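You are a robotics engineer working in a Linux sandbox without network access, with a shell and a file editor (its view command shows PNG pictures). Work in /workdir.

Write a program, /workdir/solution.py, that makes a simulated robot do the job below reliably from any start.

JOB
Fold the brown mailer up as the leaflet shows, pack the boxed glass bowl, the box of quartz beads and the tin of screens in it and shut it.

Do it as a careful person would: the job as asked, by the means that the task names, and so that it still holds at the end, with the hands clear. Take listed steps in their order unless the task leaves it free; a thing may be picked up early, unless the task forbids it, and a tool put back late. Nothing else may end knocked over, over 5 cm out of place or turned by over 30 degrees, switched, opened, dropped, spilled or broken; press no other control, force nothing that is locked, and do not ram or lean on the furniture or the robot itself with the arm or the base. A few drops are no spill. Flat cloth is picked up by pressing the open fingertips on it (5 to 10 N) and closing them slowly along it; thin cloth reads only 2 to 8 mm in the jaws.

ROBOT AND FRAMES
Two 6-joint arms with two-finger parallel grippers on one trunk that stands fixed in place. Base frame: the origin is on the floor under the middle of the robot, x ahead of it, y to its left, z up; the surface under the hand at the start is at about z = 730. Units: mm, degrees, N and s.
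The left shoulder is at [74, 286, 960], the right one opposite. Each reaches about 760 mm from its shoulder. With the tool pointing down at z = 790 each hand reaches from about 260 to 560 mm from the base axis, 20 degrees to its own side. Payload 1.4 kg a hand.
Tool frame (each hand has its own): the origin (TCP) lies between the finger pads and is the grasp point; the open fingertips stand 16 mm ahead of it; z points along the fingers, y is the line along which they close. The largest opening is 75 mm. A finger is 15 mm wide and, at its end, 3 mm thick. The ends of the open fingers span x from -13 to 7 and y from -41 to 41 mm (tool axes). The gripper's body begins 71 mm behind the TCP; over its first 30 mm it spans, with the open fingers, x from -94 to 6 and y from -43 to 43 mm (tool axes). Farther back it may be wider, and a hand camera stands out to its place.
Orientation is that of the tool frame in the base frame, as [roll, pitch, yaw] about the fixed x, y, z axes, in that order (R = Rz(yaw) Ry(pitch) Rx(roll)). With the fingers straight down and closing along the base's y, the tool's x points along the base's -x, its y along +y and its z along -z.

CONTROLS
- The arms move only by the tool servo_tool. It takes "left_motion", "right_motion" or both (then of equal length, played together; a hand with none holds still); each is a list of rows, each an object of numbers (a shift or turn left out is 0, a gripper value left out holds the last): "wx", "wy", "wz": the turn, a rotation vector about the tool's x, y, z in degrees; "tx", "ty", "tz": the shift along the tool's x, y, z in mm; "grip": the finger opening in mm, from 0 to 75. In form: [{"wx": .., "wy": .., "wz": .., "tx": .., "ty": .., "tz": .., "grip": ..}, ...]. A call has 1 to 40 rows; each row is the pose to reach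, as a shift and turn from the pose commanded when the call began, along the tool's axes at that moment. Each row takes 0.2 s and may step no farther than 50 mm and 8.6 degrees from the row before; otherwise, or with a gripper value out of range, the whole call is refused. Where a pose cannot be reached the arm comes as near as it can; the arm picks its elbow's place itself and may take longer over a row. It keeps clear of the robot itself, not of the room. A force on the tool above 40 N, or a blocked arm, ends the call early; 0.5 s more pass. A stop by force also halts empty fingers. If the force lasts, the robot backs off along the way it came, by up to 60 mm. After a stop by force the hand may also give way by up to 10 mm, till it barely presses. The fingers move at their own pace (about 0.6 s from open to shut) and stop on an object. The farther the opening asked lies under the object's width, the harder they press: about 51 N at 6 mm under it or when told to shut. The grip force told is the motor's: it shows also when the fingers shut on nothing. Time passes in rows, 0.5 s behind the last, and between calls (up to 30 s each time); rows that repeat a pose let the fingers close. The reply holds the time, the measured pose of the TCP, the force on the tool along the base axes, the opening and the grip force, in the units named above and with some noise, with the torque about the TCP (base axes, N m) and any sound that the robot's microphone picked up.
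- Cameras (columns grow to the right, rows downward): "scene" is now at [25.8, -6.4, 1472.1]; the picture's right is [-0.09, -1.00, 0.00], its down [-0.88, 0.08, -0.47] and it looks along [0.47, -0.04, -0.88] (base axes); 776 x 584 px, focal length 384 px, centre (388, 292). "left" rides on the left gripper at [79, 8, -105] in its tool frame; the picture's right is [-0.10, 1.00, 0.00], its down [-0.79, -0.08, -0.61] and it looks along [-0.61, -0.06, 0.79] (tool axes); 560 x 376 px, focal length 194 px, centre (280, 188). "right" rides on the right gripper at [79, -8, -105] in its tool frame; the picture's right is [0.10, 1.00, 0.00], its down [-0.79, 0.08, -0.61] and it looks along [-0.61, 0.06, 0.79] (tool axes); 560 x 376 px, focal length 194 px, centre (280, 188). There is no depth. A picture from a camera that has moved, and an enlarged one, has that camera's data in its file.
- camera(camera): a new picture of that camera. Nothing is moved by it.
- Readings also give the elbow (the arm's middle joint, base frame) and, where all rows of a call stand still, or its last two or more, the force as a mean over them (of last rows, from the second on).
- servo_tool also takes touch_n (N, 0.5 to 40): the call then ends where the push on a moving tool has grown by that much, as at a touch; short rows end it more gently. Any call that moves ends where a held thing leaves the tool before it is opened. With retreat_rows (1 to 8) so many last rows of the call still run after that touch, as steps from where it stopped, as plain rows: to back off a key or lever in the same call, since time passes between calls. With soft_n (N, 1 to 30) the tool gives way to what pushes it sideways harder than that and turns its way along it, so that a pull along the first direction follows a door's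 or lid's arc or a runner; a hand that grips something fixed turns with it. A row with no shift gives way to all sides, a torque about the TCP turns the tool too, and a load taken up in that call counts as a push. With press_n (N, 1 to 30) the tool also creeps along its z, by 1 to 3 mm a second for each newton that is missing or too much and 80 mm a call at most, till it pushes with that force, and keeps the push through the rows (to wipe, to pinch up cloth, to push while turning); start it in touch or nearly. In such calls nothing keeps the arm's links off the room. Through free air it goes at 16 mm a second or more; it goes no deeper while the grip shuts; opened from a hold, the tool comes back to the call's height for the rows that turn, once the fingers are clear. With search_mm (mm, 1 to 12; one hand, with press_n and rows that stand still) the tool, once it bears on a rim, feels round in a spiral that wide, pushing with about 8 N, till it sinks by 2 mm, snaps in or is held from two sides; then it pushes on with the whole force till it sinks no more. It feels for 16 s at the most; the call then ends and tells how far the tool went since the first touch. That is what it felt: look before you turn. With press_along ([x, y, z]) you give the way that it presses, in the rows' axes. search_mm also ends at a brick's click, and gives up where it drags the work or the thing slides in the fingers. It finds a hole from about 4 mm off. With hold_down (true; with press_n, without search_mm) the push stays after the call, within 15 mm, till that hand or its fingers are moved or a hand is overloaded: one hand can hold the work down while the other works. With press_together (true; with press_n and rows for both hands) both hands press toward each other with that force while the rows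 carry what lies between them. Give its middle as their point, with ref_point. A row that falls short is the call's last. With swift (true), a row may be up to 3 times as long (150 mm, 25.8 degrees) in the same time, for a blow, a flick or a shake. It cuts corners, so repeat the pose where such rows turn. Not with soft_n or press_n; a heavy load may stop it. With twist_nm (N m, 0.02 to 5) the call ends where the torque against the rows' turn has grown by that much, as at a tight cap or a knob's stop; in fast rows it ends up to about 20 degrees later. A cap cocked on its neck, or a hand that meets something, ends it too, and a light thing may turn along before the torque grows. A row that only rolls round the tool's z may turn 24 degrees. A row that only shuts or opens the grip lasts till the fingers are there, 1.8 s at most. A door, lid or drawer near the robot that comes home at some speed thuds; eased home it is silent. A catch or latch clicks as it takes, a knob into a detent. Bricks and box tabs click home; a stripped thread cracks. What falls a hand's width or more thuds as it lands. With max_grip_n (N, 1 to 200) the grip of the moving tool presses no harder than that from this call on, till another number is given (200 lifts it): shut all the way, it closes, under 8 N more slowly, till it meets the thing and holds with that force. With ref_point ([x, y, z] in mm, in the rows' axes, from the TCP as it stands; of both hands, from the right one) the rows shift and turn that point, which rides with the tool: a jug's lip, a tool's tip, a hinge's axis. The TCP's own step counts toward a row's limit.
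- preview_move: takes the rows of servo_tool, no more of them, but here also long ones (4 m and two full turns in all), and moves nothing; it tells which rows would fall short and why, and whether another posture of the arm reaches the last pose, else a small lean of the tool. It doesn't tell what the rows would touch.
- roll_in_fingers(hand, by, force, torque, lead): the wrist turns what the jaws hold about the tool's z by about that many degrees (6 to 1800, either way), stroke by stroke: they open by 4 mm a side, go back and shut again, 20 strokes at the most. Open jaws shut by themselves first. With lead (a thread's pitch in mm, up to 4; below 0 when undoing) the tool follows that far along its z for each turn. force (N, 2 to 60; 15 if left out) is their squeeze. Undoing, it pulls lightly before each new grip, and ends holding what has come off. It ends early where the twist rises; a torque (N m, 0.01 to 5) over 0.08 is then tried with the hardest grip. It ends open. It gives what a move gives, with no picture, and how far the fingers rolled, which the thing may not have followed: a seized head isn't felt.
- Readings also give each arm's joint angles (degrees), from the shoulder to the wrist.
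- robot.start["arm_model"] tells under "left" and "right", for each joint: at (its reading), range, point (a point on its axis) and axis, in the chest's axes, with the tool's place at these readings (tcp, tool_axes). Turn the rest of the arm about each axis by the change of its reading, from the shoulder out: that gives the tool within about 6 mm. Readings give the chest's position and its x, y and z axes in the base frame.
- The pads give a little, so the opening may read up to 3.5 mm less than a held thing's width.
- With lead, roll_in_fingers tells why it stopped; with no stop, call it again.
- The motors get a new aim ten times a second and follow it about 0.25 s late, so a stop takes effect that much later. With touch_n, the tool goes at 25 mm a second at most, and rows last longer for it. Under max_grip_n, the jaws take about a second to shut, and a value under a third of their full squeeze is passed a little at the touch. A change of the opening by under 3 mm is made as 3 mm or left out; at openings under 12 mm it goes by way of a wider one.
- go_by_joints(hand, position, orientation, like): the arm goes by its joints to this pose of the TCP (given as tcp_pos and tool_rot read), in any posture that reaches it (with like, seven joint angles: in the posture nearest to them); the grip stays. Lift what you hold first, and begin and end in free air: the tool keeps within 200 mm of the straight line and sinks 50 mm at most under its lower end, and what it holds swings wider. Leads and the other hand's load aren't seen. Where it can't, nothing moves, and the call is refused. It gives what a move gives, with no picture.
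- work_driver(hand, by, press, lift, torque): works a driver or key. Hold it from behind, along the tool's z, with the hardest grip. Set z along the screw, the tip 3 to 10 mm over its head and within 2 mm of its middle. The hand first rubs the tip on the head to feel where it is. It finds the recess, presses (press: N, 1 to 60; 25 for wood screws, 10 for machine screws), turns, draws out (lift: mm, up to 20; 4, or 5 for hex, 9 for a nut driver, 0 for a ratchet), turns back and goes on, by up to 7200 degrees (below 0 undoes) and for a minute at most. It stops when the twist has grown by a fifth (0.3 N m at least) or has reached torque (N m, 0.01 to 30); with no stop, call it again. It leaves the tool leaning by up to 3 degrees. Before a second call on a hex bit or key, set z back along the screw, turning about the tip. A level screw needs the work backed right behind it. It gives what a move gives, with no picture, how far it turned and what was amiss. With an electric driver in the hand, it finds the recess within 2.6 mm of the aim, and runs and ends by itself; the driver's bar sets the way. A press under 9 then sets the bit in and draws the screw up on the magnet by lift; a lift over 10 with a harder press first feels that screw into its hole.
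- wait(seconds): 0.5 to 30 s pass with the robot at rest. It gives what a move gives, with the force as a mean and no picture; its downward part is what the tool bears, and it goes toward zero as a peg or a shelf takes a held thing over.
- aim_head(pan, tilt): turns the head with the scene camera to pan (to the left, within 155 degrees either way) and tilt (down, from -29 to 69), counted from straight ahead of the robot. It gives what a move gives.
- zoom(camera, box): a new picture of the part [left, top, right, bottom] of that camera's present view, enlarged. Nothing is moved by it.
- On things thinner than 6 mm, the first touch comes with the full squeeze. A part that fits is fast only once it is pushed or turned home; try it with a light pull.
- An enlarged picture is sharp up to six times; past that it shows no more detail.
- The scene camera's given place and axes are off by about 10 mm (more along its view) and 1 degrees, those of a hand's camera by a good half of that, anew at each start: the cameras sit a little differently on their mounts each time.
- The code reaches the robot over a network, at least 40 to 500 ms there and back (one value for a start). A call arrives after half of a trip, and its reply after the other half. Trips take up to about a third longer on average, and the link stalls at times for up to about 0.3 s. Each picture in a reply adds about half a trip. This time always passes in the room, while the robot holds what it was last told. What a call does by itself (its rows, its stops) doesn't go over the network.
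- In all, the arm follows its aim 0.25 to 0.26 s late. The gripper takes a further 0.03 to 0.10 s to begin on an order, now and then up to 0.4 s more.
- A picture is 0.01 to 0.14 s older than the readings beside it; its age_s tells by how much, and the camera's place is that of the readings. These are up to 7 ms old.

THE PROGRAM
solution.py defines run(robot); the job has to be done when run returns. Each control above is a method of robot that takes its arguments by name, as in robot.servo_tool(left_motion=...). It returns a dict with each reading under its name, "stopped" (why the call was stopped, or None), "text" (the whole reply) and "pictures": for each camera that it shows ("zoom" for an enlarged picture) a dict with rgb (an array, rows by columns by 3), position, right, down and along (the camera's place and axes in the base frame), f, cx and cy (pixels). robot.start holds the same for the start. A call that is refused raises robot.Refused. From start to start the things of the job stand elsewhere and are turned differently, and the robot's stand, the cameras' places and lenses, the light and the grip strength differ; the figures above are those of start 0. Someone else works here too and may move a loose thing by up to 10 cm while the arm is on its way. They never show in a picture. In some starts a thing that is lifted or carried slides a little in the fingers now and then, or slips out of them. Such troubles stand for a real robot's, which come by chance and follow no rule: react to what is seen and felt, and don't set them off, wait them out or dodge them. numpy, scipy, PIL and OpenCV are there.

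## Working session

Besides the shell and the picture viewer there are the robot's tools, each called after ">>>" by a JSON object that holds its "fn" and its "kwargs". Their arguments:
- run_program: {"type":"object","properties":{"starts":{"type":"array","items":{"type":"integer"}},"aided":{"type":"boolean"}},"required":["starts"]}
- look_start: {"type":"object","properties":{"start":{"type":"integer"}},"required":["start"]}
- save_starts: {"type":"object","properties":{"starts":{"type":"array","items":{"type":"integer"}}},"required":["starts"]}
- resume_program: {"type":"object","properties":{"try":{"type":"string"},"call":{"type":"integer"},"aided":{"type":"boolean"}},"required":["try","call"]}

Start 0 reads:
clock: 0.0
left_tcp_pos: [270.4, 46.5, 941.6]
left_tool_rot: [-180.0, 0.3, 179.7]
left_ft_force: [-0.9, 0.1, 0.3]
left_torque: [-0.06, -0.01, 0.0]
left_width: 75.0
left_gripper_force: 0.0
left_joint angles: [45.0, 19.4, 0.0, 90.5, 69.9, 90.2, 44.7]
left_elbow: [136.1, 224.0, 1208.9]
right_tcp_pos: [334.3, -210.0, 941.9]
right_tool_rot: [179.6, 0.2, -179.8]
right_ft_force: [0.2, 0.3, 0.8]
right_torque: [-0.03, 0.01, 0.0]
right_width: 75.0
right_gripper_force: 0.0
right_joint angles: [15.6, 13.2, 0.0, 98.5, 68.0, 89.7, 15.5]
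right_elbow: [136.9, -278.0, 1216.9]
chest position: [0.1, -0.0, 959.9]
chest axes: [[1.0, 0.0, 0.0], [0.0, 1.0, 0.0], [0.0, 0.0, 1.0]]
head pan, tilt: [-5.1, 62.1]
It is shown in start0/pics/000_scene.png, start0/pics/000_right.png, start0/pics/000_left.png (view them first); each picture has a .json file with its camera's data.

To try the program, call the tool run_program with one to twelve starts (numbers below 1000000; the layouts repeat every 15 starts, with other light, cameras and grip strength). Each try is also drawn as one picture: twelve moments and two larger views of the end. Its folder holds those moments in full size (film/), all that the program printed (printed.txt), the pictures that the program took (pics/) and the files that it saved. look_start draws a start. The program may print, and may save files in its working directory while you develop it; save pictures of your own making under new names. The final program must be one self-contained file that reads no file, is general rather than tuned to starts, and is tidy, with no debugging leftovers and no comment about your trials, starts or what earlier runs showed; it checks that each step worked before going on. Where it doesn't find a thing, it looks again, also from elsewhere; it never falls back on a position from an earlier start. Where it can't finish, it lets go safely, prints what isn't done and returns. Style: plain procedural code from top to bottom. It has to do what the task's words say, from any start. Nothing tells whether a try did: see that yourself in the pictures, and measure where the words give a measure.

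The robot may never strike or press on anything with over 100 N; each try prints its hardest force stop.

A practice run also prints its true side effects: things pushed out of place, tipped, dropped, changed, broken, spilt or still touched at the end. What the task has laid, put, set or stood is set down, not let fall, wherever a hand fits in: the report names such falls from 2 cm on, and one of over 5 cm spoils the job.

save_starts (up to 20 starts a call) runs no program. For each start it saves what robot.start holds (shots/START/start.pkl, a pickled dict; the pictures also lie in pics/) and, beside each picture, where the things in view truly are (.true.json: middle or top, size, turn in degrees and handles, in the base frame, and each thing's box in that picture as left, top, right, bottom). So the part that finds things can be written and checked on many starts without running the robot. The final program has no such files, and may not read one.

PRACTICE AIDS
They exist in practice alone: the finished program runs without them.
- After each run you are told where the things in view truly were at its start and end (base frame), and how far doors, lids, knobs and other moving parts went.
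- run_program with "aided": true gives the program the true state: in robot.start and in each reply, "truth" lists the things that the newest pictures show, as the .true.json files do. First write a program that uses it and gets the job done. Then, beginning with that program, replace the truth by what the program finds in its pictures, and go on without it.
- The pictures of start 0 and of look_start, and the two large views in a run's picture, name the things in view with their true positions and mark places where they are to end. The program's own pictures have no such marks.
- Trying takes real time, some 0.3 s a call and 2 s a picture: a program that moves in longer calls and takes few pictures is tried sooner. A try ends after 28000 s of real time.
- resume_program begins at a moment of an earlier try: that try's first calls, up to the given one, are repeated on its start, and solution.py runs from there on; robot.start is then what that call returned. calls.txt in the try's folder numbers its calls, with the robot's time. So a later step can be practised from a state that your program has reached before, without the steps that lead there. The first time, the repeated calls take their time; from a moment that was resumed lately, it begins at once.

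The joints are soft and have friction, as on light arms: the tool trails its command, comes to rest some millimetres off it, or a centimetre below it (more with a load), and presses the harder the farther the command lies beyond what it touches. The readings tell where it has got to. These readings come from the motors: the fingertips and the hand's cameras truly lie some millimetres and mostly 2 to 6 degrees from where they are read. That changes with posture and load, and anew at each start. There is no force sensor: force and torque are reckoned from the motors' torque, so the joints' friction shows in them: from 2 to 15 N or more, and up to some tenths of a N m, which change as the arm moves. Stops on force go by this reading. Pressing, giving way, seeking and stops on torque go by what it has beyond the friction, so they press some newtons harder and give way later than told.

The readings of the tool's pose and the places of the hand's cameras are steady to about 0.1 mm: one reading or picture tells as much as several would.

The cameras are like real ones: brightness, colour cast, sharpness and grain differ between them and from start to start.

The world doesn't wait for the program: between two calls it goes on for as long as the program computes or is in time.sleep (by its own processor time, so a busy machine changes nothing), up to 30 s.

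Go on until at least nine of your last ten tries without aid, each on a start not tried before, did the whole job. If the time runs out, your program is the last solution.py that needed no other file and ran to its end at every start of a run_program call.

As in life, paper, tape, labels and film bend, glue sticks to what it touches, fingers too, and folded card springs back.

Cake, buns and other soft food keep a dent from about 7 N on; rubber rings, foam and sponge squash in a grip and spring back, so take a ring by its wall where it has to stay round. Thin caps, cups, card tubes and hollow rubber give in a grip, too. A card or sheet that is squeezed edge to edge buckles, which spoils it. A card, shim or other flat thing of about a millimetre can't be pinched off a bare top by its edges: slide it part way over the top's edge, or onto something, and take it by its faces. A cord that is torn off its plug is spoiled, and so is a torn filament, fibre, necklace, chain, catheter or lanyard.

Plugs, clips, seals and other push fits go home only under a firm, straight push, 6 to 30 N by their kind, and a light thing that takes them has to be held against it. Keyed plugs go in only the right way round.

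```bash
cd /workdir; ls -laR . | head -50; cat start0/pics/*.json; nproc; free -g; python3 -V
```

```text
.:
total 16
drwxr-xr-x  4 agent agent 4096 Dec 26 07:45 .
drwxr-xr-x 22 root  root  4096 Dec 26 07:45 ..
drwxr-xr-x  2 agent agent 4096 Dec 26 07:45 pics
drwxr-xr-x  3 agent agent 4096 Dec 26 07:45 start0

./pics:
total 8
drwxr-xr-x 2 agent agent 4096 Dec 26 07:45 .
drwxr-xr-x 4 agent agent 4096 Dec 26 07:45 ..

./start0:
total 12
drwxr-xr-x 3 agent agent 4096 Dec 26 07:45 .
drwxr-xr-x 4 agent agent 4096 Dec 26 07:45 ..
drwxr-xr-x 2 agent agent 4096 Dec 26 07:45 pics

./start0/pics:
total 1228
drwxr-xr-x 2 agent agent   4096 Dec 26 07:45 .
drwxr-xr-x 3 agent agent   4096 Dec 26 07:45 ..
-rw-r--r-- 1 agent agent    194 Jan  1  1970 000_left.json
-rw-r--r-- 1 agent agent 298879 Jan  1  1970 000_left.png
-rw-r--r-- 1 agent agent    197 Jan  1  1970 000_right.json
-rw-r--r-- 1 agent agent 340425 Jan  1  1970 000_right.png
-rw-r--r-- 1 agent agent    193 Jan  1  1970 000_scene.json
-rw-r--r-- 1 agent agent 591482 Jan  1  1970 000_scene.png
{"position": [189.9, 54.8, 1045.7], "right": [0.102, 0.9948, 0.0009], "down": [0.783, -0.0809, 0.6167], "along": [0.6136, -0.0622, -0.7872], "f": 194.1, "cx": 280.0, "cy": 188.0, "age_s": 0.053}{"position": [254.2, -218.4, 1046.6], "right": [-0.1012, 0.9949, 0.0063], "down": [0.7846, 0.0759, 0.6153], "along": [0.6117, 0.0671, -0.7883], "f": 194.1, "cx": 280.0, "cy": 188.0, "age_s": 0.053}{"position": [25.8, -6.4, 1472.1], "right": [-0.0889, -0.996, 0.0], "down": [-0.8806, 0.0786, -0.4673], "along": [0.4655, -0.0416, -0.8841], "f": 384.0, "cx": 388.0, "cy": 292.0, "age_s": 0.05}2
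               total        used        free      shared  buff/cache   available
Mem:               3           0           3           0           0           3
Swap:              0           0           0
Python 3.13.15
```

View /workdir/start0/pics/000_scene.png

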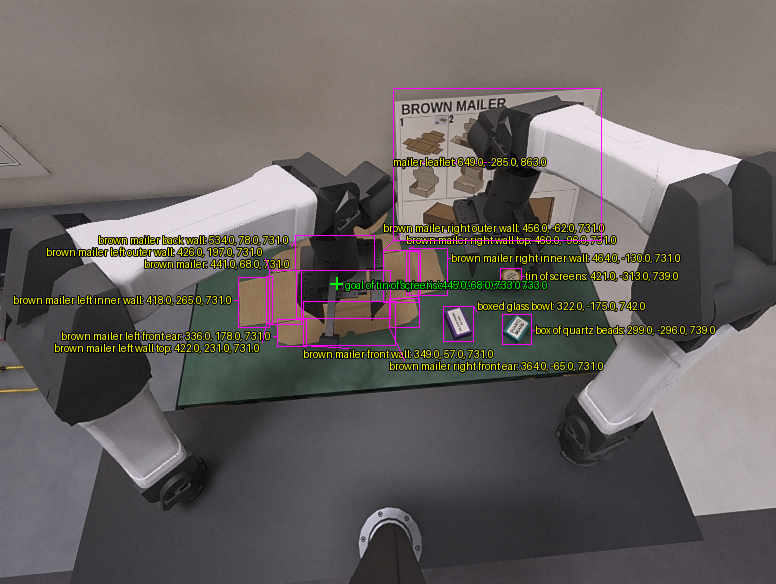

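View /workdir/start0/pics/000_right.png

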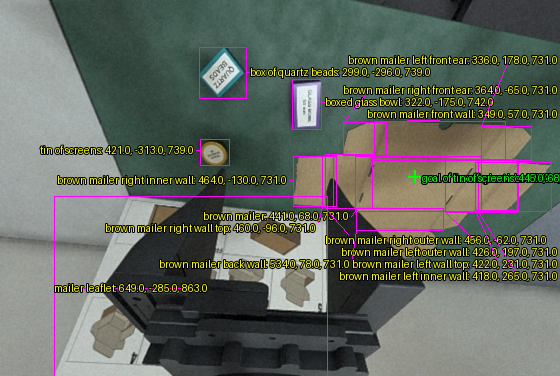

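View /workdir/start0/pics/000_left.png

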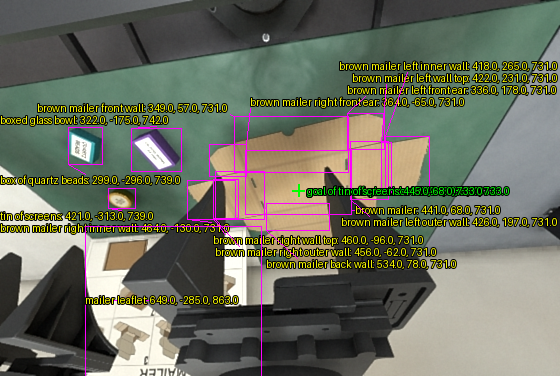

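>>> {"fn": "save_starts", "kwargs": {"starts": [0,1,2,3,4,5,6,7,8,9,10,11,12,13,14]}}

```text
shots/0: start.pkl, pics/000_scene.true.json, pics/000_right.true.json, pics/000_left.true.json
shots/1: start.pkl, pics/000_scene.true.json, pics/000_right.true.json, pics/000_left.true.json
shots/2: start.pkl, pics/000_scene.true.json, pics/000_right.true.json, pics/000_left.true.json
shots/3: start.pkl, pics/000_scene.true.json, pics/000_right.true.json, pics/000_left.true.json
shots/4: start.pkl, pics/000_scene.true.json, pics/000_right.true.json, pics/000_left.true.json
shots/5: start.pkl, pics/000_scene.true.json, pics/000_right.true.json, pics/000_left.true.json
shots/6: start.pkl, pics/000_scene.true.json, pics/000_right.true.json, pics/000_left.true.json
shots/7: start.pkl, pics/000_scene.true.json, pics/000_right.true.json, pics/000_left.true.json
shots/8: start.pkl, pics/000_scene.true.json, pics/000_right.true.json, pics/000_left.true.json
shots/9: start.pkl, pics/000_scene.true.json, pics/000_right.true.json, pics/000_left.true.json
shots/10: start.pkl, pics/000_scene.true.json, pics/000_right.true.json, pics/000_left.true.json
shots/11: start.pkl, pics/000_scene.true.json, pics/000_right.true.json, pics/000_left.true.json
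shots/12: start.pkl, pics/000_scene.true.json, pics/000_right.true.json, pics/000_left.true.json
shots/13: start.pkl, pics/000_scene.true.json, pics/000_right.true.json, pics/000_left.true.json
shots/14: start.pkl, pics/000_scene.true.json, pics/000_right.true.json, pics/000_left.true.json
```

```bash
cd /workdir; ls -R shots/0; cat shots/0/pics/000_scene.true.json; python3 -c "
import pickle
s=pickle.load(open('shots/0/start.pkl','rb'))
for k,v in s.items():
    if k=='pictures':
        for c,p in v.items(): print(c,{a:(b if a!='rgb' else b.shape) for a,b in p.items()})
    else: print(k,repr(v))
"; pip list 2>/dev/null
```

```text
shots/0:
pics
start.pkl

shots/0/pics:
000_left.json
000_left.png
000_left.true.json
000_right.json
000_right.png
000_right.true.json
000_scene.json
000_scene.png
000_scene.true.json
{"time_s": 0.0, "things": [{"name": "brown mailer", "centre": [441.0, 68.0, 731.0], "size": [196.0, 123.0, 3.0], "yaw": -83.0, "tilt": 0, "foot_top_z": [730.0, 733.0], "box": [296, 270, 390, 318]}, {"name": "boxed glass bowl", "centre": [322.0, -175.0, 742.0], "size": [62.0, 38.0, 24.0], "yaw": 13.0, "tilt": 0, "foot_top_z": [730.0, 754.0], "box": [443, 306, 473, 341]}, {"name": "brown mailer inside", "top": [445.0, 68.0, 733.0], "size": [152.0, 96.0], "yaw": -83.0}, {"name": "box of quartz beads", "centre": [299.0, -296.0, 739.0], "size": [50.0, 36.0, 18.0], "yaw": -43.0, "tilt": 0, "foot_top_z": [730.0, 748.0], "box": [502, 314, 531, 344]}, {"name": "tin of screens", "centre": [421.0, -313.0, 739.0], "size": [44.0, 44.0, 17.0], "yaw": -63.0, "tilt": 0, "foot_top_z": [730.0, 747.0], "box": [500, 268, 521, 288]}, {"name": "brown mailer front wall", "centre": [349.0, 57.0, 731.0], "moves": "turns", "axis": [-0.12, 0.99, 0.0], "pivot": [380.0, 60.0, 731.0], "now":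 0.0, "shut_open": [90.0, 0.0], "box": [303, 301, 395, 345]}, {"name": "brown mailer right front ear", "centre": [364.0, -65.0, 731.0], "handles": [[371.0, -86.0, 731.0]], "moves": "turns", "axis": [-0.99, -0.12, 0.0], "pivot": [359.0, -38.0, 731.0], "now": -0.0, "shut_open": [90.0, 0.0], "box": [389, 298, 419, 327]}, {"name": "brown mailer left front ear", "centre": [336.0, 178.0, 731.0], "handles": [[337.0, 201.0, 731.0]], "moves": "turns", "axis": [0.99, 0.12, 0.0], "pivot": [337.0, 151.0, 731.0], "now": -0.0, "shut_open": [90.0, 0.0], "box": [277, 319, 306, 346]}, {"name": "brown mailer right inner wall", "centre": [464.0, -130.0, 731.0], "handles": [[467.0, -153.0, 731.0]], "moves": "turns", "axis": [-0.99, -0.12, 0.0], "pivot": [461.0, -99.0, 731.0], "now": 0.0, "shut_open": [90.0, 0.0], "box": [409, 248, 447, 295]}, {"name": "brown mailer right wall top", "centre": [460.0, -96.0, 731.0], "moves": "turns", "axis": [-0.99, -0.12, 0.0], "pivot": [460.0, -93.0, 731.0], "now": 0.0, "shut_open": [90.0, 0.0], "box": [406, 251, 420, 295]}, {"name": "brown mailer right outer wall", "centre": [456.0, -62.0, 731.0], "moves": "turns", "axis": [-0.99, -0.12, 0.0], "pivot": [453.0, -30.0, 731.0], "now": 0.0, "shut_open": [90.0, 0.0], "box": [383, 250, 418, 302]}, {"name": "brown mailer left outer wall", "centre": [426.0, 197.0, 731.0], "moves": "turns", "axis": [0.99, 0.12, 0.0], "pivot": [430.0, 165.0, 731.0], "now": 0.0, "shut_open": [90.0, 0.0], "box": [269, 270, 301, 324]}, {"name": "brown mailer left wall top", "centre": [422.0, 231.0, 731.0], "moves": "turns", "axis": [0.99, 0.12, 0.0], "pivot": [422.0, 228.0, 731.0], "now": 0.0, "shut_open": [90.0, 0.0], "box": [266, 276, 272, 323]}, {"name": "mailer leaflet", "centre": [649.0, -285.0, 863.0], "size": [420.0, 193.0, 265.0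], "yaw": -90.0, "tilt": 0, "foot_top_z": [730.0, 995.0], "box": [393, 88, 601, 240]}, {"name": "brown mailer back wall", "centre": [534.0, 78.0, 731.0], "moves": "turns", "axis": [0.12, -0.99, 0.0], "pivot": [502.0, 75.0, 731.0], "now": -0.0, "shut_open": [90.0, 0.0], "box": [295, 235, 374, 270]}, {"name": "brown mailer left inner wall", "centre": [418.0, 265.0, 731.0], "handles": [[415.0, 288.0, 731.0]], "moves": "turns", "axis": [0.99, 0.12, 0.0], "pivot": [422.0, 235.0, 731.0], "now": 0.0, "shut_open": [90.0, 0.0], "box": [238, 277, 269, 327]}]}stopped None
text 'clock: 0.0\nleft_tcp_pos: [270.4, 46.5, 941.6]\nleft_tool_rot: [-180.0, 0.3, 179.7]\nleft_ft_force: [-0.9, 0.1, 0.3]\nleft_torque: [-0.06, -0.01, 0.0]\nleft_width: 75.0\nleft_gripper_force: 0.0\nleft_joint angles: [45.0, 19.4, 0.0, 90.5, 69.9, 90.2, 44.7]\nleft_elbow: [136.1, 224.0, 1208.9]\nright_tcp_pos: [334.3, -210.0, 941.9]\nright_tool_rot: [179.6, 0.2, -179.8]\nright_ft_force: [0.2, 0.3, 0.8]\nright_torque: [-0.03, 0.01, 0.0]\nright_width: 75.0\nright_gripper_force: 0.0\nright_joint angles: [15.6, 13.2, 0.0, 98.5, 68.0, 89.7, 15.5]\nright_elbow: [136.9, -278.0, 1216.9]\nchest position: [0.1, -0.0, 959.9]\nchest axes: [[1.0, 0.0, 0.0], [0.0, 1.0, 0.0], [0.0, 0.0, 1.0]]\nhead pan, tilt: [-5.1, 62.1]'
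clock 0.0
left_tcp_pos [270.4, 46.5, 941.6]
left_tool_rot [-180.0, 0.3, 179.7]
left_ft_force [-0.9, 0.1, 0.3]
left_torque [-0.06, -0.01, 0.0]
left_width 75.0
left_gripper_force 0.0
left_joint angles [45.0, 19.4, 0.0, 90.5, 69.9, 90.2, 44.7]
left_elbow [136.1, 224.0, 1208.9]
right_tcp_pos [334.3, -210.0, 941.9]
right_tool_rot [179.6, 0.2, -179.8]
right_ft_force [0.2, 0.3, 0.8]
right_torque [-0.03, 0.01, 0.0]
right_width 75.0
right_gripper_force 0.0
right_joint angles [15.6, 13.2, 0.0, 98.5, 68.0, 89.7, 15.5]
right_elbow [136.9, -278.0, 1216.9]
chest position [0.1, -0.0, 959.9]
chest axes [[1.0, 0.0, 0.0], [0.0, 1.0, 0.0], [0.0, 0.0, 1.0]]
head pan, tilt [-5.1, 62.1]
scene {'position': array([  25.8,   -6.4, 1472.1]), 'right': array([-0.0889, -0.996 ,  0.    ]), 'down': array([-0.8806,  0.0786, -0.4673]), 'along': array([ 0.4655, -0.0416, -0.8841]), 'f': 384.0, 'cx': 388.0, 'cy': 292.0, 'age_s': 0.05, 'rgb': (584, 776, 3)}
right {'position': array([ 254.2, -218.4, 1046.6]), 'right': array([-0.1012,  0.9949,  0.0063]), 'down': array([0.7846, 0.0759, 0.6153]), 'along': array([ 0.6117,  0.0671, -0.7883]), 'f': 194.1, 'cx': 280.0, 'cy': 188.0, 'age_s': 0.053, 'rgb': (376, 560, 3)}
left {'position': array([ 189.9,   54.8, 1045.7]), 'right': array([1.020e-01, 9.948e-01, 9.000e-04]), 'down': array([ 0.783 , -0.0809,  0.6167]), 'along': array([ 0.6136, -0.0622, -0.7872]), 'f': 194.1, 'cx': 280.0, 'cy': 188.0, 'age_s': 0.053, 'rgb': (376, 560, 3)}
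arm_model {'left': {'at': [45.03, 19.36, 0.0, 90.5, 69.91, 90.22, 44.71], 'range': [[-148.0, 173.0], [-88.0, 118.0], [0.0, 0.0], [2.0, 175.0], [-88.0, 88.0], [2.0, 178.0], [-118.0, 118.0]], 'point': [[60.0, 300.0, -40.9], [74.1, 285.8, 0.0], [74.1, 285.8, 0.0], [136.0, 223.9, 249.1], [313.2, 46.5, 222.3], [341.4, 18.4, 148.4], [313.7, 46.3, 113.0]], 'axis': [[0.0, 0.0, -1.0], [0.7074, 0.7068, 0.0], [0.0, 0.0, 0.0], [0.7074, 0.7068, 0.0], [0.7074, 0.7068, 0.0], [0.7068, -0.7074, 0.004], [-0.0055, 0.0001, 1.0]], 'slides': [False, False, False, False, False, False, False], 'tcp': [270.4, 46.5, -18.3], 'tool_axes': [[-1.0, 0.0055, -0.0055], [0.0055, 1.0, 0.0], [0.0055, -0.0001, -1.0]]}, 'right': {'at': [15.64, 13.15, 0.0, 98.53, 68.05, 89.69, 15.48], 'range': [[-148.0, 173.0], [-88.0, 118.0], [0.0, 0.0], [2.0, 175.0], [-88.0, 88.0], [2.0, 178.0], [-118.0, 118.0]], 'point': [[60.0, -300.0, -40.9], [79.3, -294.6, 0.0], [79.3, -294.6, 0.0], [137.1, -278.4, 257.1], [377.7, -211.1, 222.3], [416.1, -200.3, 148.5], [378.1, -210.8, 113.0]], 'axis': [[0.0, 0.0, 1.0], [-0.2696, 0.963, 0.0], [0.0, 0.0, 0.0], [-0.2696, 0.963, 0.0], [-0.2696, 0.963, 0.0], [-0.963, -0.2695, -0.0047], [0.0031, 0.0065, -1.0]], 'slides': [False, False, False, False, False, False, False], 'tcp': [334.5, -210.0, -18.1], 'tool_axes': [[-1.0, -0.0027, -0.0031], [-0.0027, 1.0, 0.0065], [0.0031, 0.0065, -1.0]]}}
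```

```bash
cd /workdir; python3 -c "
import json,pickle
for s in range(15):
    d={}
    for c in ['scene','left','right']:
        for t in json.load(open(f'shots/{s}/pics/000_{c}.true.json'))['things']:
            d[t['name']]=t
    st=pickle.load(open(f'shots/{s}/start.pkl','rb'))
    print('start',s,st['left_tcp_pos'],st['right_tcp_pos'],st['chest position'],st['head pan, tilt'], st['pictures']['scene']['f'], st['pictures']['left']['f'])
    for n,t in d.items():
        if 'size' in t: print('   ',n,t.get('centre',t.get('top')),t['size'],t['yaw'])
    print('    ',[n.replace('brown mailer ','') for n,t in d.items() if 'size' not in t])
"
python3 -c "
from PIL import Image
W=Image.new('RGB',(776*3,584*5))
for s in range(15):
    W.paste(Image.open(f'/workdir/shots/{s}/pics/000_scene.png'),((s%3)*776,(s//3)*584))
W.resize((1552,1947)).save('/tmp/all.png')
"
```

```text
start 0 [270.4, 46.5, 941.6] [334.3, -210.0, 941.9] [0.1, -0.0, 959.9] [-5.1, 62.1] 384.0 194.1
    brown mailer [441.0, 68.0, 731.0] [196.0, 123.0, 3.0] -83.0
    boxed glass bowl [322.0, -175.0, 742.0] [62.0, 38.0, 24.0] 13.0
    brown mailer inside [445.0, 68.0, 733.0] [152.0, 96.0] -83.0
    box of quartz beads [299.0, -296.0, 739.0] [50.0, 36.0, 18.0] -43.0
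    tin of screens [421.0, -313.0, 739.0] [44.0, 44.0, 17.0] -63.0
    mailer leaflet [649.0, -285.0, 863.0] [420.0, 193.0, 265.0] -90.0
     ['front wall', 'right front ear', 'left front ear', 'right inner wall', 'right wall top', 'right outer wall', 'left outer wall', 'left wall top', 'back wall', 'left inner wall']
start 1 [254.8, 96.5, 1019.5] [306.0, -134.5, 970.1] [-0.1, -0.1, 959.9] [2.8, 66.1] 317.9 194.1
    brown mailer [407.0, 173.0, 731.0] [196.0, 123.0, 3.0] -86.0
    boxed glass bowl [403.0, -142.0, 742.0] [62.0, 38.0, 24.0] -22.0
    brown mailer inside [411.0, 173.0, 733.0] [152.0, 96.0] -86.0
    box of quartz beads [305.0, -279.0, 739.0] [50.0, 36.0, 18.0] -134.0
    tin of screens [254.0, -45.0, 739.0] [44.0, 44.0, 17.0] -123.0
    mailer leaflet [580.0, -273.0, 863.0] [420.0, 193.0, 265.0] -88.0
     ['right inner wall', 'right front ear', 'right wall top', 'front wall', 'right outer wall', 'left front ear', 'right back ear', 'left outer wall', 'back wall', 'left wall top']
start 2 [347.1, 233.4, 996.1] [324.2, -79.1, 943.2] [-0.1, 0.1, 960.1] [4.8, 59.0] 394.2 194.1
    brown mailer [490.0, 275.0, 731.0] [196.0, 123.0, 3.0] -74.0
    boxed glass bowl [506.0, -167.0, 742.0] [62.0, 38.0, 24.0] 54.0
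    brown mailer inside [493.0, 276.0, 733.0] [152.0, 96.0] -74.0
    box of quartz beads [413.0, -119.0, 739.0] [50.0, 36.0, 18.0] -29.0
    tin of screens [433.0, 16.0, 739.0] [44.0, 44.0, 17.0] 64.0
     ['front wall', 'left front ear', 'right front ear', 'left outer wall', 'right outer wall', 'right inner wall', 'left wall top', 'right wall top', 'back wall', 'left inner wall', 'left back ear']
start 3 [320.9, 231.8, 992.6] [286.4, -424.1, 979.5] [0.2, -0.1, 960.1] [17.1, 47.0] 304.2 194.1
    brown mailer [480.0, 261.0, 731.0] [196.0, 123.0, 3.0] -92.0
    boxed glass bowl [568.0, -59.0, 742.0] [62.0, 38.0, 24.0] 50.0
    brown mailer inside [484.0, 261.0, 733.0] [152.0, 96.0] -92.0
    box of quartz beads [457.0, -166.0, 739.0] [50.0, 36.0, 18.0] 57.0
    tin of screens [415.0, -41.0, 739.0] [44.0, 44.0, 17.0] 77.0
     ['front wall', 'right front ear', 'left front ear', 'right outer wall', 'right wall top', 'right inner wall', 'left outer wall', 'back wall', 'left wall top', 'right back ear', 'left inner wall']
start 4 [392.5, 325.2, 943.0] [291.3, -410.7, 990.2] [-0.2, -0.1, 959.8] [16.2, 57.1] 320.0 194.1
    brown mailer [440.0, 262.0, 731.0] [196.0, 123.0, 3.0] -30.0
    boxed glass bowl [525.0, -84.0, 742.0] [62.0, 38.0, 24.0] 131.0
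    brown mailer inside [442.0, 265.0, 733.0] [152.0, 96.0] -30.0
    box of quartz beads [339.0, 0.0, 739.0] [50.0, 36.0, 18.0] 45.0
    tin of screens [424.0, -84.0, 739.0] [44.0, 44.0, 17.0] -62.0
     ['left outer wall', 'left back ear', 'back wall', 'left wall top', 'left inner wall', 'left front ear', 'front wall', 'left lid wing', 'lid', 'right back ear', 'right outer wall']
start 5 [271.3, 29.2, 967.9] [334.5, -298.4, 972.3] [-0.1, -0.0, 960.1] [-14.3, 61.4] 338.4 194.1
    brown mailer [382.0, 27.0, 731.0] [196.0, 123.0, 3.0] -74.0
    boxed glass bowl [311.0, -266.0, 742.0] [62.0, 38.0, 24.0] 35.0
    brown mailer inside [386.0, 28.0, 733.0] [152.0, 96.0] -74.0
    box of quartz beads [475.0, -309.0, 739.0] [50.0, 36.0, 18.0] -127.0
    tin of screens [547.0, -216.0, 739.0] [44.0, 44.0, 17.0] 41.0
     ['front wall', 'left front ear', 'left outer wall', 'right front ear', 'left wall top', 'right inner wall', 'left inner wall', 'right outer wall', 'back wall', 'right wall top', 'left back ear']
start 6 [327.2, 72.5, 941.5] [329.5, -217.8, 1002.9] [0.0, 0.0, 960.0] [-12.5, 67.3] 293.9 194.1
    brown mailer [290.0, 96.0, 731.0] [196.0, 123.0, 3.0] -85.0
    boxed glass bowl [367.0, -238.0, 742.0] [62.0, 38.0, 24.0] 98.0
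    brown mailer inside [294.0, 97.0, 733.0] [152.0, 96.0] -85.0
    box of quartz beads [383.0, -344.0, 739.0] [50.0, 36.0, 18.0] -94.0
    tin of screens [445.0, -144.0, 739.0] [44.0, 44.0, 17.0] 178.0
     ['back wall', 'right outer wall', 'right back ear', 'front wall', 'right wall top', 'lid', 'right front ear', 'left outer wall', 'left back ear', 'right inner wall', 'right lid wing']
start 7 [303.4, 252.3, 965.9] [387.9, -418.5, 937.5] [0.1, 0.1, 959.9] [22.8, 58.0] 298.3 194.1
    brown mailer [342.0, 346.0, 731.0] [196.0, 123.0, 3.0] -92.0
    boxed glass bowl [380.0, -43.0, 742.0] [62.0, 38.0, 24.0] 94.0
    brown mailer inside [346.0, 346.0, 733.0] [152.0, 96.0] -92.0
    box of quartz beads [278.0, -40.0, 739.0] [50.0, 36.0, 18.0] 155.0
    tin of screens [475.0, -157.0, 739.0] [44.0, 44.0, 17.0] 156.0
     ['right outer wall', 'right front ear', 'right wall top', 'right inner wall', 'front wall', 'right back ear', 'back wall', 'right lid wing', 'left front ear', 'left outer wall', 'lid']
start 8 [272.8, 29.2, 941.5] [288.9, -269.7, 1001.4] [0.1, 0.0, 960.1] [-18.6, 62.9] 388.0 194.1
    brown mailer [403.0, 42.0, 731.0] [196.0, 123.0, 3.0] -68.0
    boxed glass bowl [374.0, -232.0, 742.0] [62.0, 38.0, 24.0] -81.0
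    brown mailer inside [406.0, 44.0, 733.0] [152.0, 96.0] -68.0
    box of quartz beads [449.0, -290.0, 739.0] [50.0, 36.0, 18.0] -67.0
    tin of screens [455.0, -393.0, 739.0] [44.0, 44.0, 17.0] -169.0
     ['front wall', 'left front ear', 'left outer wall', 'right front ear', 'left wall top', 'left inner wall', 'right outer wall', 'back wall', 'left back ear', 'right wall top', 'right inner wall']
start 9 [362.4, 160.0, 941.9] [275.5, -441.5, 1007.2] [0.1, 0.0, 960.0] [-0.4, 61.9] 393.8 194.1
    brown mailer [451.0, 237.0, 731.0] [196.0, 123.0, 3.0] -93.0
    boxed glass bowl [376.0, -42.0, 742.0] [62.0, 38.0, 24.0] -32.0
    brown mailer inside [455.0, 237.0, 733.0] [152.0, 96.0] -93.0
    box of quartz beads [403.0, -247.0, 739.0] [50.0, 36.0, 18.0] -117.0
    tin of screens [445.0, -167.0, 739.0] [44.0, 44.0, 17.0] -58.0
     ['right front ear', 'front wall', 'right outer wall', 'right wall top', 'right inner wall', 'right back ear', 'back wall', 'left front ear', 'left outer wall', 'left wall top', 'left back ear']
start 10 [301.5, 143.0, 992.3] [251.9, -471.7, 967.3] [-0.1, -0.1, 959.9] [14.1, 63.7] 355.8 194.1
    brown mailer [417.0, 142.0, 731.0] [196.0, 123.0, 3.0] -74.0
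    boxed glass bowl [483.0, -265.0, 742.0] [62.0, 38.0, 24.0] 2.0
    brown mailer inside [421.0, 143.0, 733.0] [152.0, 96.0] -74.0
    box of quartz beads [467.0, -162.0, 739.0] [50.0, 36.0, 18.0] -78.0
    tin of screens [392.0, -131.0, 739.0] [44.0, 44.0, 17.0] 7.0
     ['front wall', 'left front ear', 'left outer wall', 'right front ear', 'left wall top', 'left inner wall', 'right outer wall', 'back wall', 'left back ear', 'right wall top', 'right back ear']
start 11 [318.9, 98.8, 943.0] [238.8, -484.8, 994.0] [-0.2, -0.1, 960.1] [-3.5, 62.2] 357.4 194.1
    brown mailer [453.0, 122.0, 731.0] [196.0, 123.0, 3.0] -122.0
    boxed glass bowl [306.0, -224.0, 742.0] [62.0, 38.0, 24.0] -108.0
    brown mailer inside [456.0, 120.0, 733.0] [152.0, 96.0] -122.0
    box of quartz beads [450.0, -307.0, 739.0] [50.0, 36.0, 18.0] 22.0
    tin of screens [516.0, -161.0, 739.0] [44.0, 44.0, 17.0] -150.0
     ['right front ear', 'front wall', 'right outer wall', 'right wall top', 'right inner wall', 'right back ear', 'left front ear', 'back wall', 'left outer wall', 'left wall top', 'left back ear']
start 12 [296.8, 153.0, 999.5] [282.2, -432.6, 965.6] [-0.1, 0.0, 960.1] [7.4, 55.5] 302.8 194.1
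    brown mailer [398.0, 228.0, 731.0] [196.0, 123.0, 3.0] -90.0
    boxed glass bowl [428.0, -71.0, 742.0] [62.0, 38.0, 24.0] 102.0
    brown mailer inside [402.0, 228.0, 733.0] [152.0, 96.0] -90.0
    box of quartz beads [275.0, -102.0, 739.0] [50.0, 36.0, 18.0] -177.0
    tin of screens [429.0, -168.0, 739.0] [44.0, 44.0, 17.0] -132.0
     ['right front ear', 'front wall', 'right outer wall', 'right wall top', 'right inner wall', 'left front ear', 'right back ear', 'back wall', 'left outer wall', 'left wall top', 'left back ear']
start 13 [314.8, 112.8, 941.9] [346.5, -240.9, 979.9] [-0.0, -0.1, 960.1] [-7.9, 64.8] 302.1 194.1
    brown mailer [365.0, 124.0, 731.0] [196.0, 123.0, 3.0] -69.0
    boxed glass bowl [283.0, -119.0, 742.0] [62.0, 38.0, 24.0] -23.0
    brown mailer inside [369.0, 126.0, 733.0] [152.0, 96.0] -69.0
    box of quartz beads [338.0, -326.0, 739.0] [50.0, 36.0, 18.0] 47.0
    tin of screens [439.0, -198.0, 739.0] [44.0, 44.0, 17.0] -64.0
     ['front wall', 'left front ear', 'right front ear', 'left outer wall', 'right outer wall', 'back wall', 'left wall top', 'right wall top', 'left back ear', 'right back ear', 'left inner wall']
start 14 [327.6, 64.3, 943.3] [339.3, -202.2, 942.9] [-0.1, 0.1, 960.0] [-14.7, 60.0] 328.7 194.1
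    brown mailer [391.0, 125.0, 731.0] [196.0, 123.0, 3.0] -61.0
    boxed glass bowl [454.0, -334.0, 742.0] [62.0, 38.0, 24.0] -8.0
    brown mailer inside [395.0, 127.0, 733.0] [152.0, 96.0] -61.0
    box of quartz beads [314.0, -306.0, 739.0] [50.0, 36.0, 18.0] -76.0
    tin of screens [415.0, -196.0, 739.0] [44.0, 44.0, 17.0] 163.0
     ['front wall', 'right front ear', 'right outer wall', 'left front ear', 'right wall top', 'left outer wall', 'back wall', 'right inner wall', 'right back ear', 'left wall top', 'left back ear']
```

View /tmp/all.png

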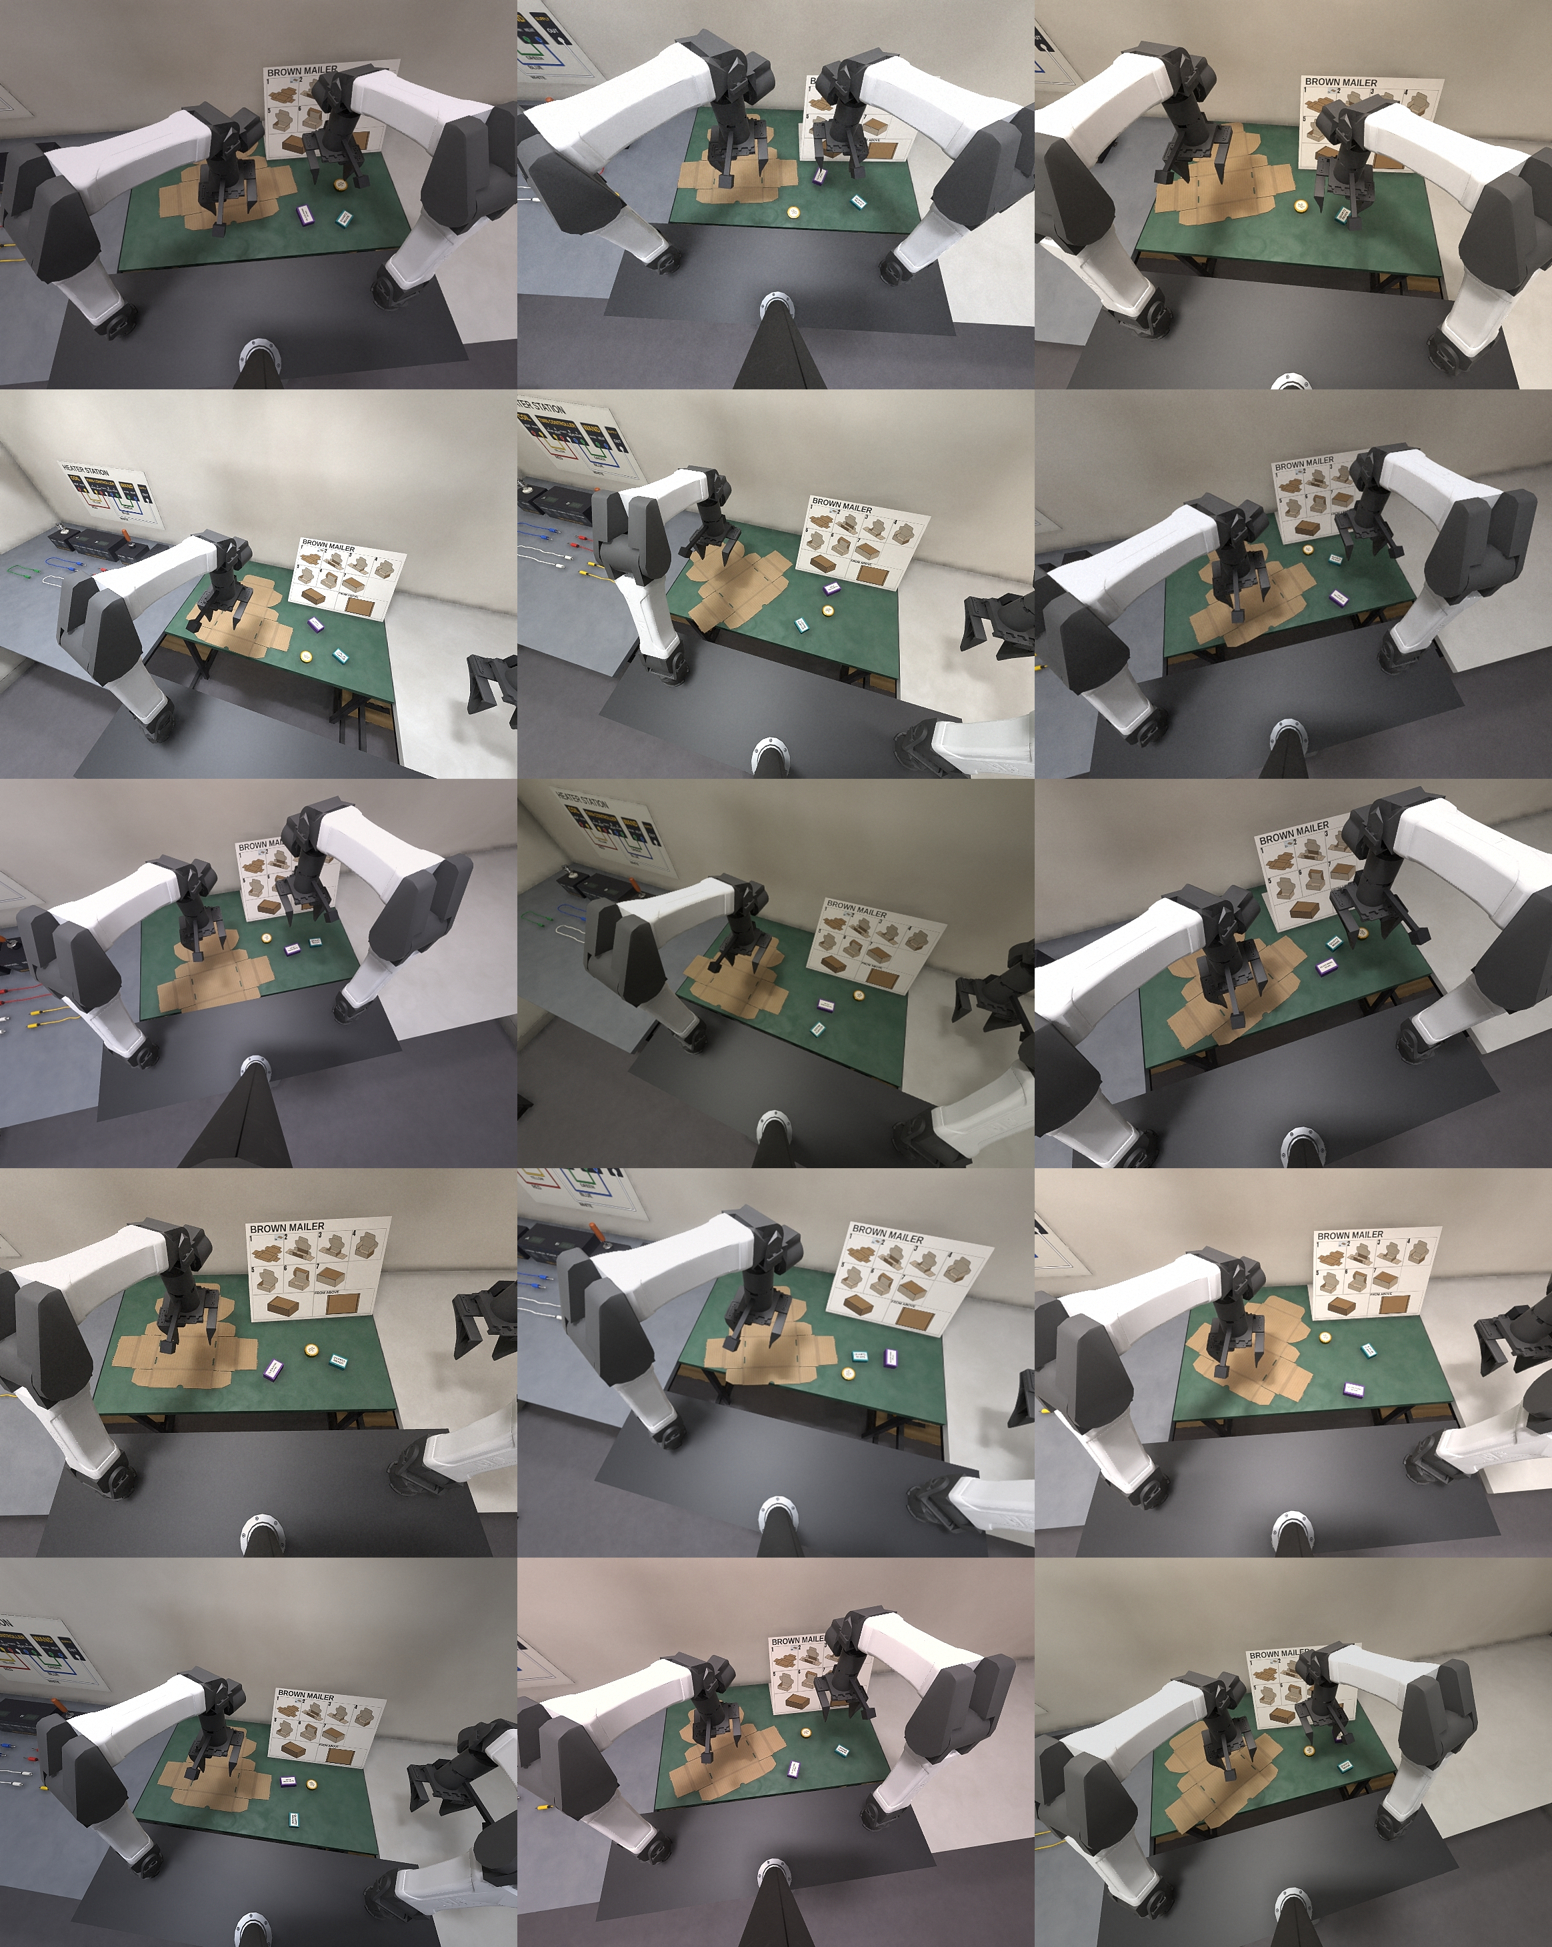

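```bash
cd /workdir; cat > solution.py <<'EOF'
import numpy as np
from PIL import Image
def run(robot):
    print([m for m in dir(robot) if not m.startswith('_')])
    r = robot.zoom(camera='scene', box=[360,70,590,240])
    print(r['text'])
    for i,b in enumerate([[365,90,475,180],[470,85,580,175],[370,135,480,225],[460,135,570,225]]):
        r = robot.zoom(camera='scene', box=b)
    r = robot.go_by_joints(hand='left', position=[250,560,1000], orientation=[180,0,-130])
    print(r['text'])
    r = robot.camera(camera='scene')
    print(r['truth'])
    r = robot.zoom(camera='scene', box=[130,150,410,360])
    print(r['truth'])
EOF
```

```text
(no output)
```

>>> {"fn": "run_program", "kwargs": {"starts": [9], "aided": true}}

```text
start 9: the program ran to its end; ended at 3 s after 8 calls; force stops 0; side effects: none; picture: runs/002_start9/film.png
truly, at the start (base frame, mm): brown mailer middle [451.0, 237.0, 731.0], turned -93.0 degrees; boxed glass bowl middle [376.0, -42.0, 742.0], turned -32.0 degrees; brown mailer inside top [455.0, 237.0, 733.0], turned -93.0 degrees; box of quartz beads middle [403.0, -247.0, 739.0], turned -117.0 degrees; tin of screens middle [445.0, -167.0, 739.0], turned -58.0 degrees; brown mailer right front ear middle [353.0, 119.0, 731.0], turned to -0.0 degrees (shut 90.0, open 0.0); brown mailer front wall middle [358.0, 241.0, 731.0], turned to 0.0 degrees (shut 90.0, open 0.0); brown mailer right outer wall middle [445.0, 107.0, 731.0], turned to 0.0 degrees (shut 90.0, open 0.0); brown mailer right wall top middle [443.0, 72.0, 731.0], turned to 0.0 degrees (shut 90.0, open 0.0); brown mailer right inner wall middle [442.0, 38.0, 731.0], turned to 0.0 degrees (shut 90.0, open 0.0); brown mailer right back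 ear middle [537.0, 110.0, 731.0], turned to 0.0 degrees (shut 90.0, open 0.0); brown mailer back wall middle [544.0, 233.0, 731.0], turned to -0.0 degrees (shut 90.0, open 0.0); brown mailer left front ear middle [365.0, 363.0, 731.0], turned to -0.0 degrees (shut 90.0, open 0.0); brown mailer left outer wall middle [457.0, 367.0, 731.0], turned to 0.0 degrees (shut 90.0, open 0.0); brown mailer left wall top middle [458.0, 401.0, 731.0], turned to 0.0 degrees (shut 90.0, open 0.0); brown mailer left back ear middle [548.0, 355.0, 731.0], turned to 0.0 degrees (shut 90.0, open 0.0)
truly, at the end (base frame, mm): brown mailer middle [451.0, 237.0, 731.0], turned -93.0 degrees; boxed glass bowl middle [376.0, -42.0, 742.0], turned -32.0 degrees; brown mailer inside top [455.0, 237.0, 733.0], turned -93.0 degrees; box of quartz beads middle [403.0, -247.0, 739.0], turned -117.0 degrees; tin of screens middle [445.0, -167.0, 739.0], turned -58.0 degrees; brown mailer left front ear middle [365.0, 363.0, 731.0], turned to -0.0 degrees (shut 90.0, open 0.0); brown mailer left inner wall middle [460.0, 436.0, 731.0], turned to 0.0 degrees (shut 90.0, open 0.0); brown mailer left wall top middle [458.0, 401.0, 731.0], turned to 0.0 degrees (shut 90.0, open 0.0); brown mailer left outer wall middle [457.0, 367.0, 731.0], turned to 0.0 degrees (shut 90.0, open 0.0); brown mailer front wall middle [358.0, 241.0, 731.0], turned to 0.0 degrees (shut 90.0, open 0.0)
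truly, parts that move: brown mailer right front ear turns from 90 (shut) to 0 (open) degrees: -0 at the start, -0 to -0 on the way, -0 at the end; brown mailer front wall turns from 90 (shut) to 0 (open) degrees: 0 at the start, 0 to 0 on the way, 0 at the end; brown mailer right outer wall turns from 90 (shut) to 0 (open) degrees: 0 at the start, 0 to 0 on the way, 0 at the end; brown mailer right wall top turns from 90 (shut) to 0 (open) degrees: 0 at the start, 0 to 0 on the way, 0 at the end; brown mailer right inner wall turns from 90 (shut) to 0 (open) degrees: 0 at the start, 0 to 0 on the way, 0 at the end; brown mailer right back ear turns from 90 (shut) to 0 (open) degrees: 0 at the start, 0 to 0 on the way, 0 at the end; brown mailer back wall turns from 90 (shut) to 0 (open) degrees: -0 at the start, -0 to -0 on the way, -0 at the end; brown mailer left front ear turns from 90 (shut) to 0 (open) degrees: -0 at the start, -0 to -0 on the way, -0 at the end
0.0, 0.0]}, {'name': 'brown mailer left inner wall', 'centre': [460.0, 436.0, 731.0], 'handles': [[461.0, 459.0, 731.0]], 'moves': 'turns', 'axis': [1.0, -0.05, 0.0], 'pivot': [458.0, 405.0, 731.0], 'now': 0.0, 'shut_open': [90.0, 0.0]}, {'name': 'brown mailer left wall top', 'centre': [458.0, 401.0, 731.0], 'moves': 'turns', 'axis': [1.0, -0.05, 0.0], 'pivot': [458.0, 398.0, 731.0], 'now': 0.0, 'shut_open': [90.0, 0.0]}, {'name': 'brown mailer left outer wall', 'centre': [457.0, 367.0, 731.0], 'moves': 'turns', 'axis': [1.0, -0.05, 0.0], 'pivot': [455.0, 335.0, 731.0], 'now': 0.0, 'shut_open': [90.0, 0.0]}, {'name': 'brown mailer front wall', 'centre': [358.0, 241.0, 731.0], 'moves': 'turns', 'axis': [0.05, 1.0, 0.0], 'pivot': [389.0, 240.0, 731.0], 'now': 0.0, 'shut_open': [90.0, 0.0]}]
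[{'name': 'brown mailer', 'centre': [451.0, 237.0, 731.0], 'size': [196.0, 123.0, 3.0], 'yaw': -93.0, 'tilt': 0, 'foot_top_z': [730.0, 733.0]}, {'name': 'boxed glass bowl', 'centre': [376.0, -42.0, 742.0], 'size': [62.0, 38.0, 24.0], 'yaw': -32.0, 'tilt': 0, 'foot_top_z': [730.0, 754.0]}, {'name': 'brown mailer inside', 'top': [455.0, 237.0, 733.0], 'size': [152.0, 96.0], 'yaw': -93.0}, {'name': 'box of quartz beads', 'centre': [403.0, -247.0, 739.0], 'size': [50.0, 36.0, 18.0], 'yaw': -117.0, 'tilt': 0, 'foot_top_z': [730.0, 748.0]}, {'name': 'tin of screens', 'centre': [445.0, -167.0, 739.0], 'size': [44.0, 44.0, 17.0], 'yaw': -58.0, 'tilt': 0, 'foot_top_z': [730.0, 747.0]}, {'name': 'brown mailer left front ear', 'centre': [365.0, 363.0, 731.0], 'handles': [[370.0, 385.0, 731.0]], 'moves': 'turns', 'axis': [1.0, -0.05, 0.0], 'pivot': [361.0, 336.0, 731.0], 'now': -0.0, 'shut_open': [90.0, 0.0]}, {'name': 'brown mailer left inner wall', 'centre': [460.0, 436.0, 731.0], 'handles': [[461.0, 459.0, 731.0]], 'moves': 'turns', 'axis': [1.0, -0.05, 0.0], 'pivot': [458.0, 405.0, 731.0], 'now': 0.0, 'shut_open': [90.0, 0.0]}, {'name': 'brown mailer left wall top', 'centre': [458.0, 401.0, 731.0], 'moves': 'turns', 'axis': [1.0, -0.05, 0.0], 'pivot': [458.0, 398.0, 731.0], 'now': 0.0, 'shut_open': [90.0, 0.0]}, {'name': 'brown mailer left outer wall', 'centre': [457.0, 367.0, 731.0], 'moves': 'turns', 'axis': [1.0, -0.05, 0.0], 'pivot': [455.0, 335.0, 731.0], 'now': 0.0, 'shut_open': [90.0, 0.0]}, {'name': 'brown mailer front wall', 'centre': [358.0, 241.0, 731.0], 'moves': 'turns', 'axis': [0.05, 1.0, 0.0], 'pivot': [389.0, 240.0, 731.0], 'now': 0.0, 'shut_open': [90.0, 0.0]}]
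```

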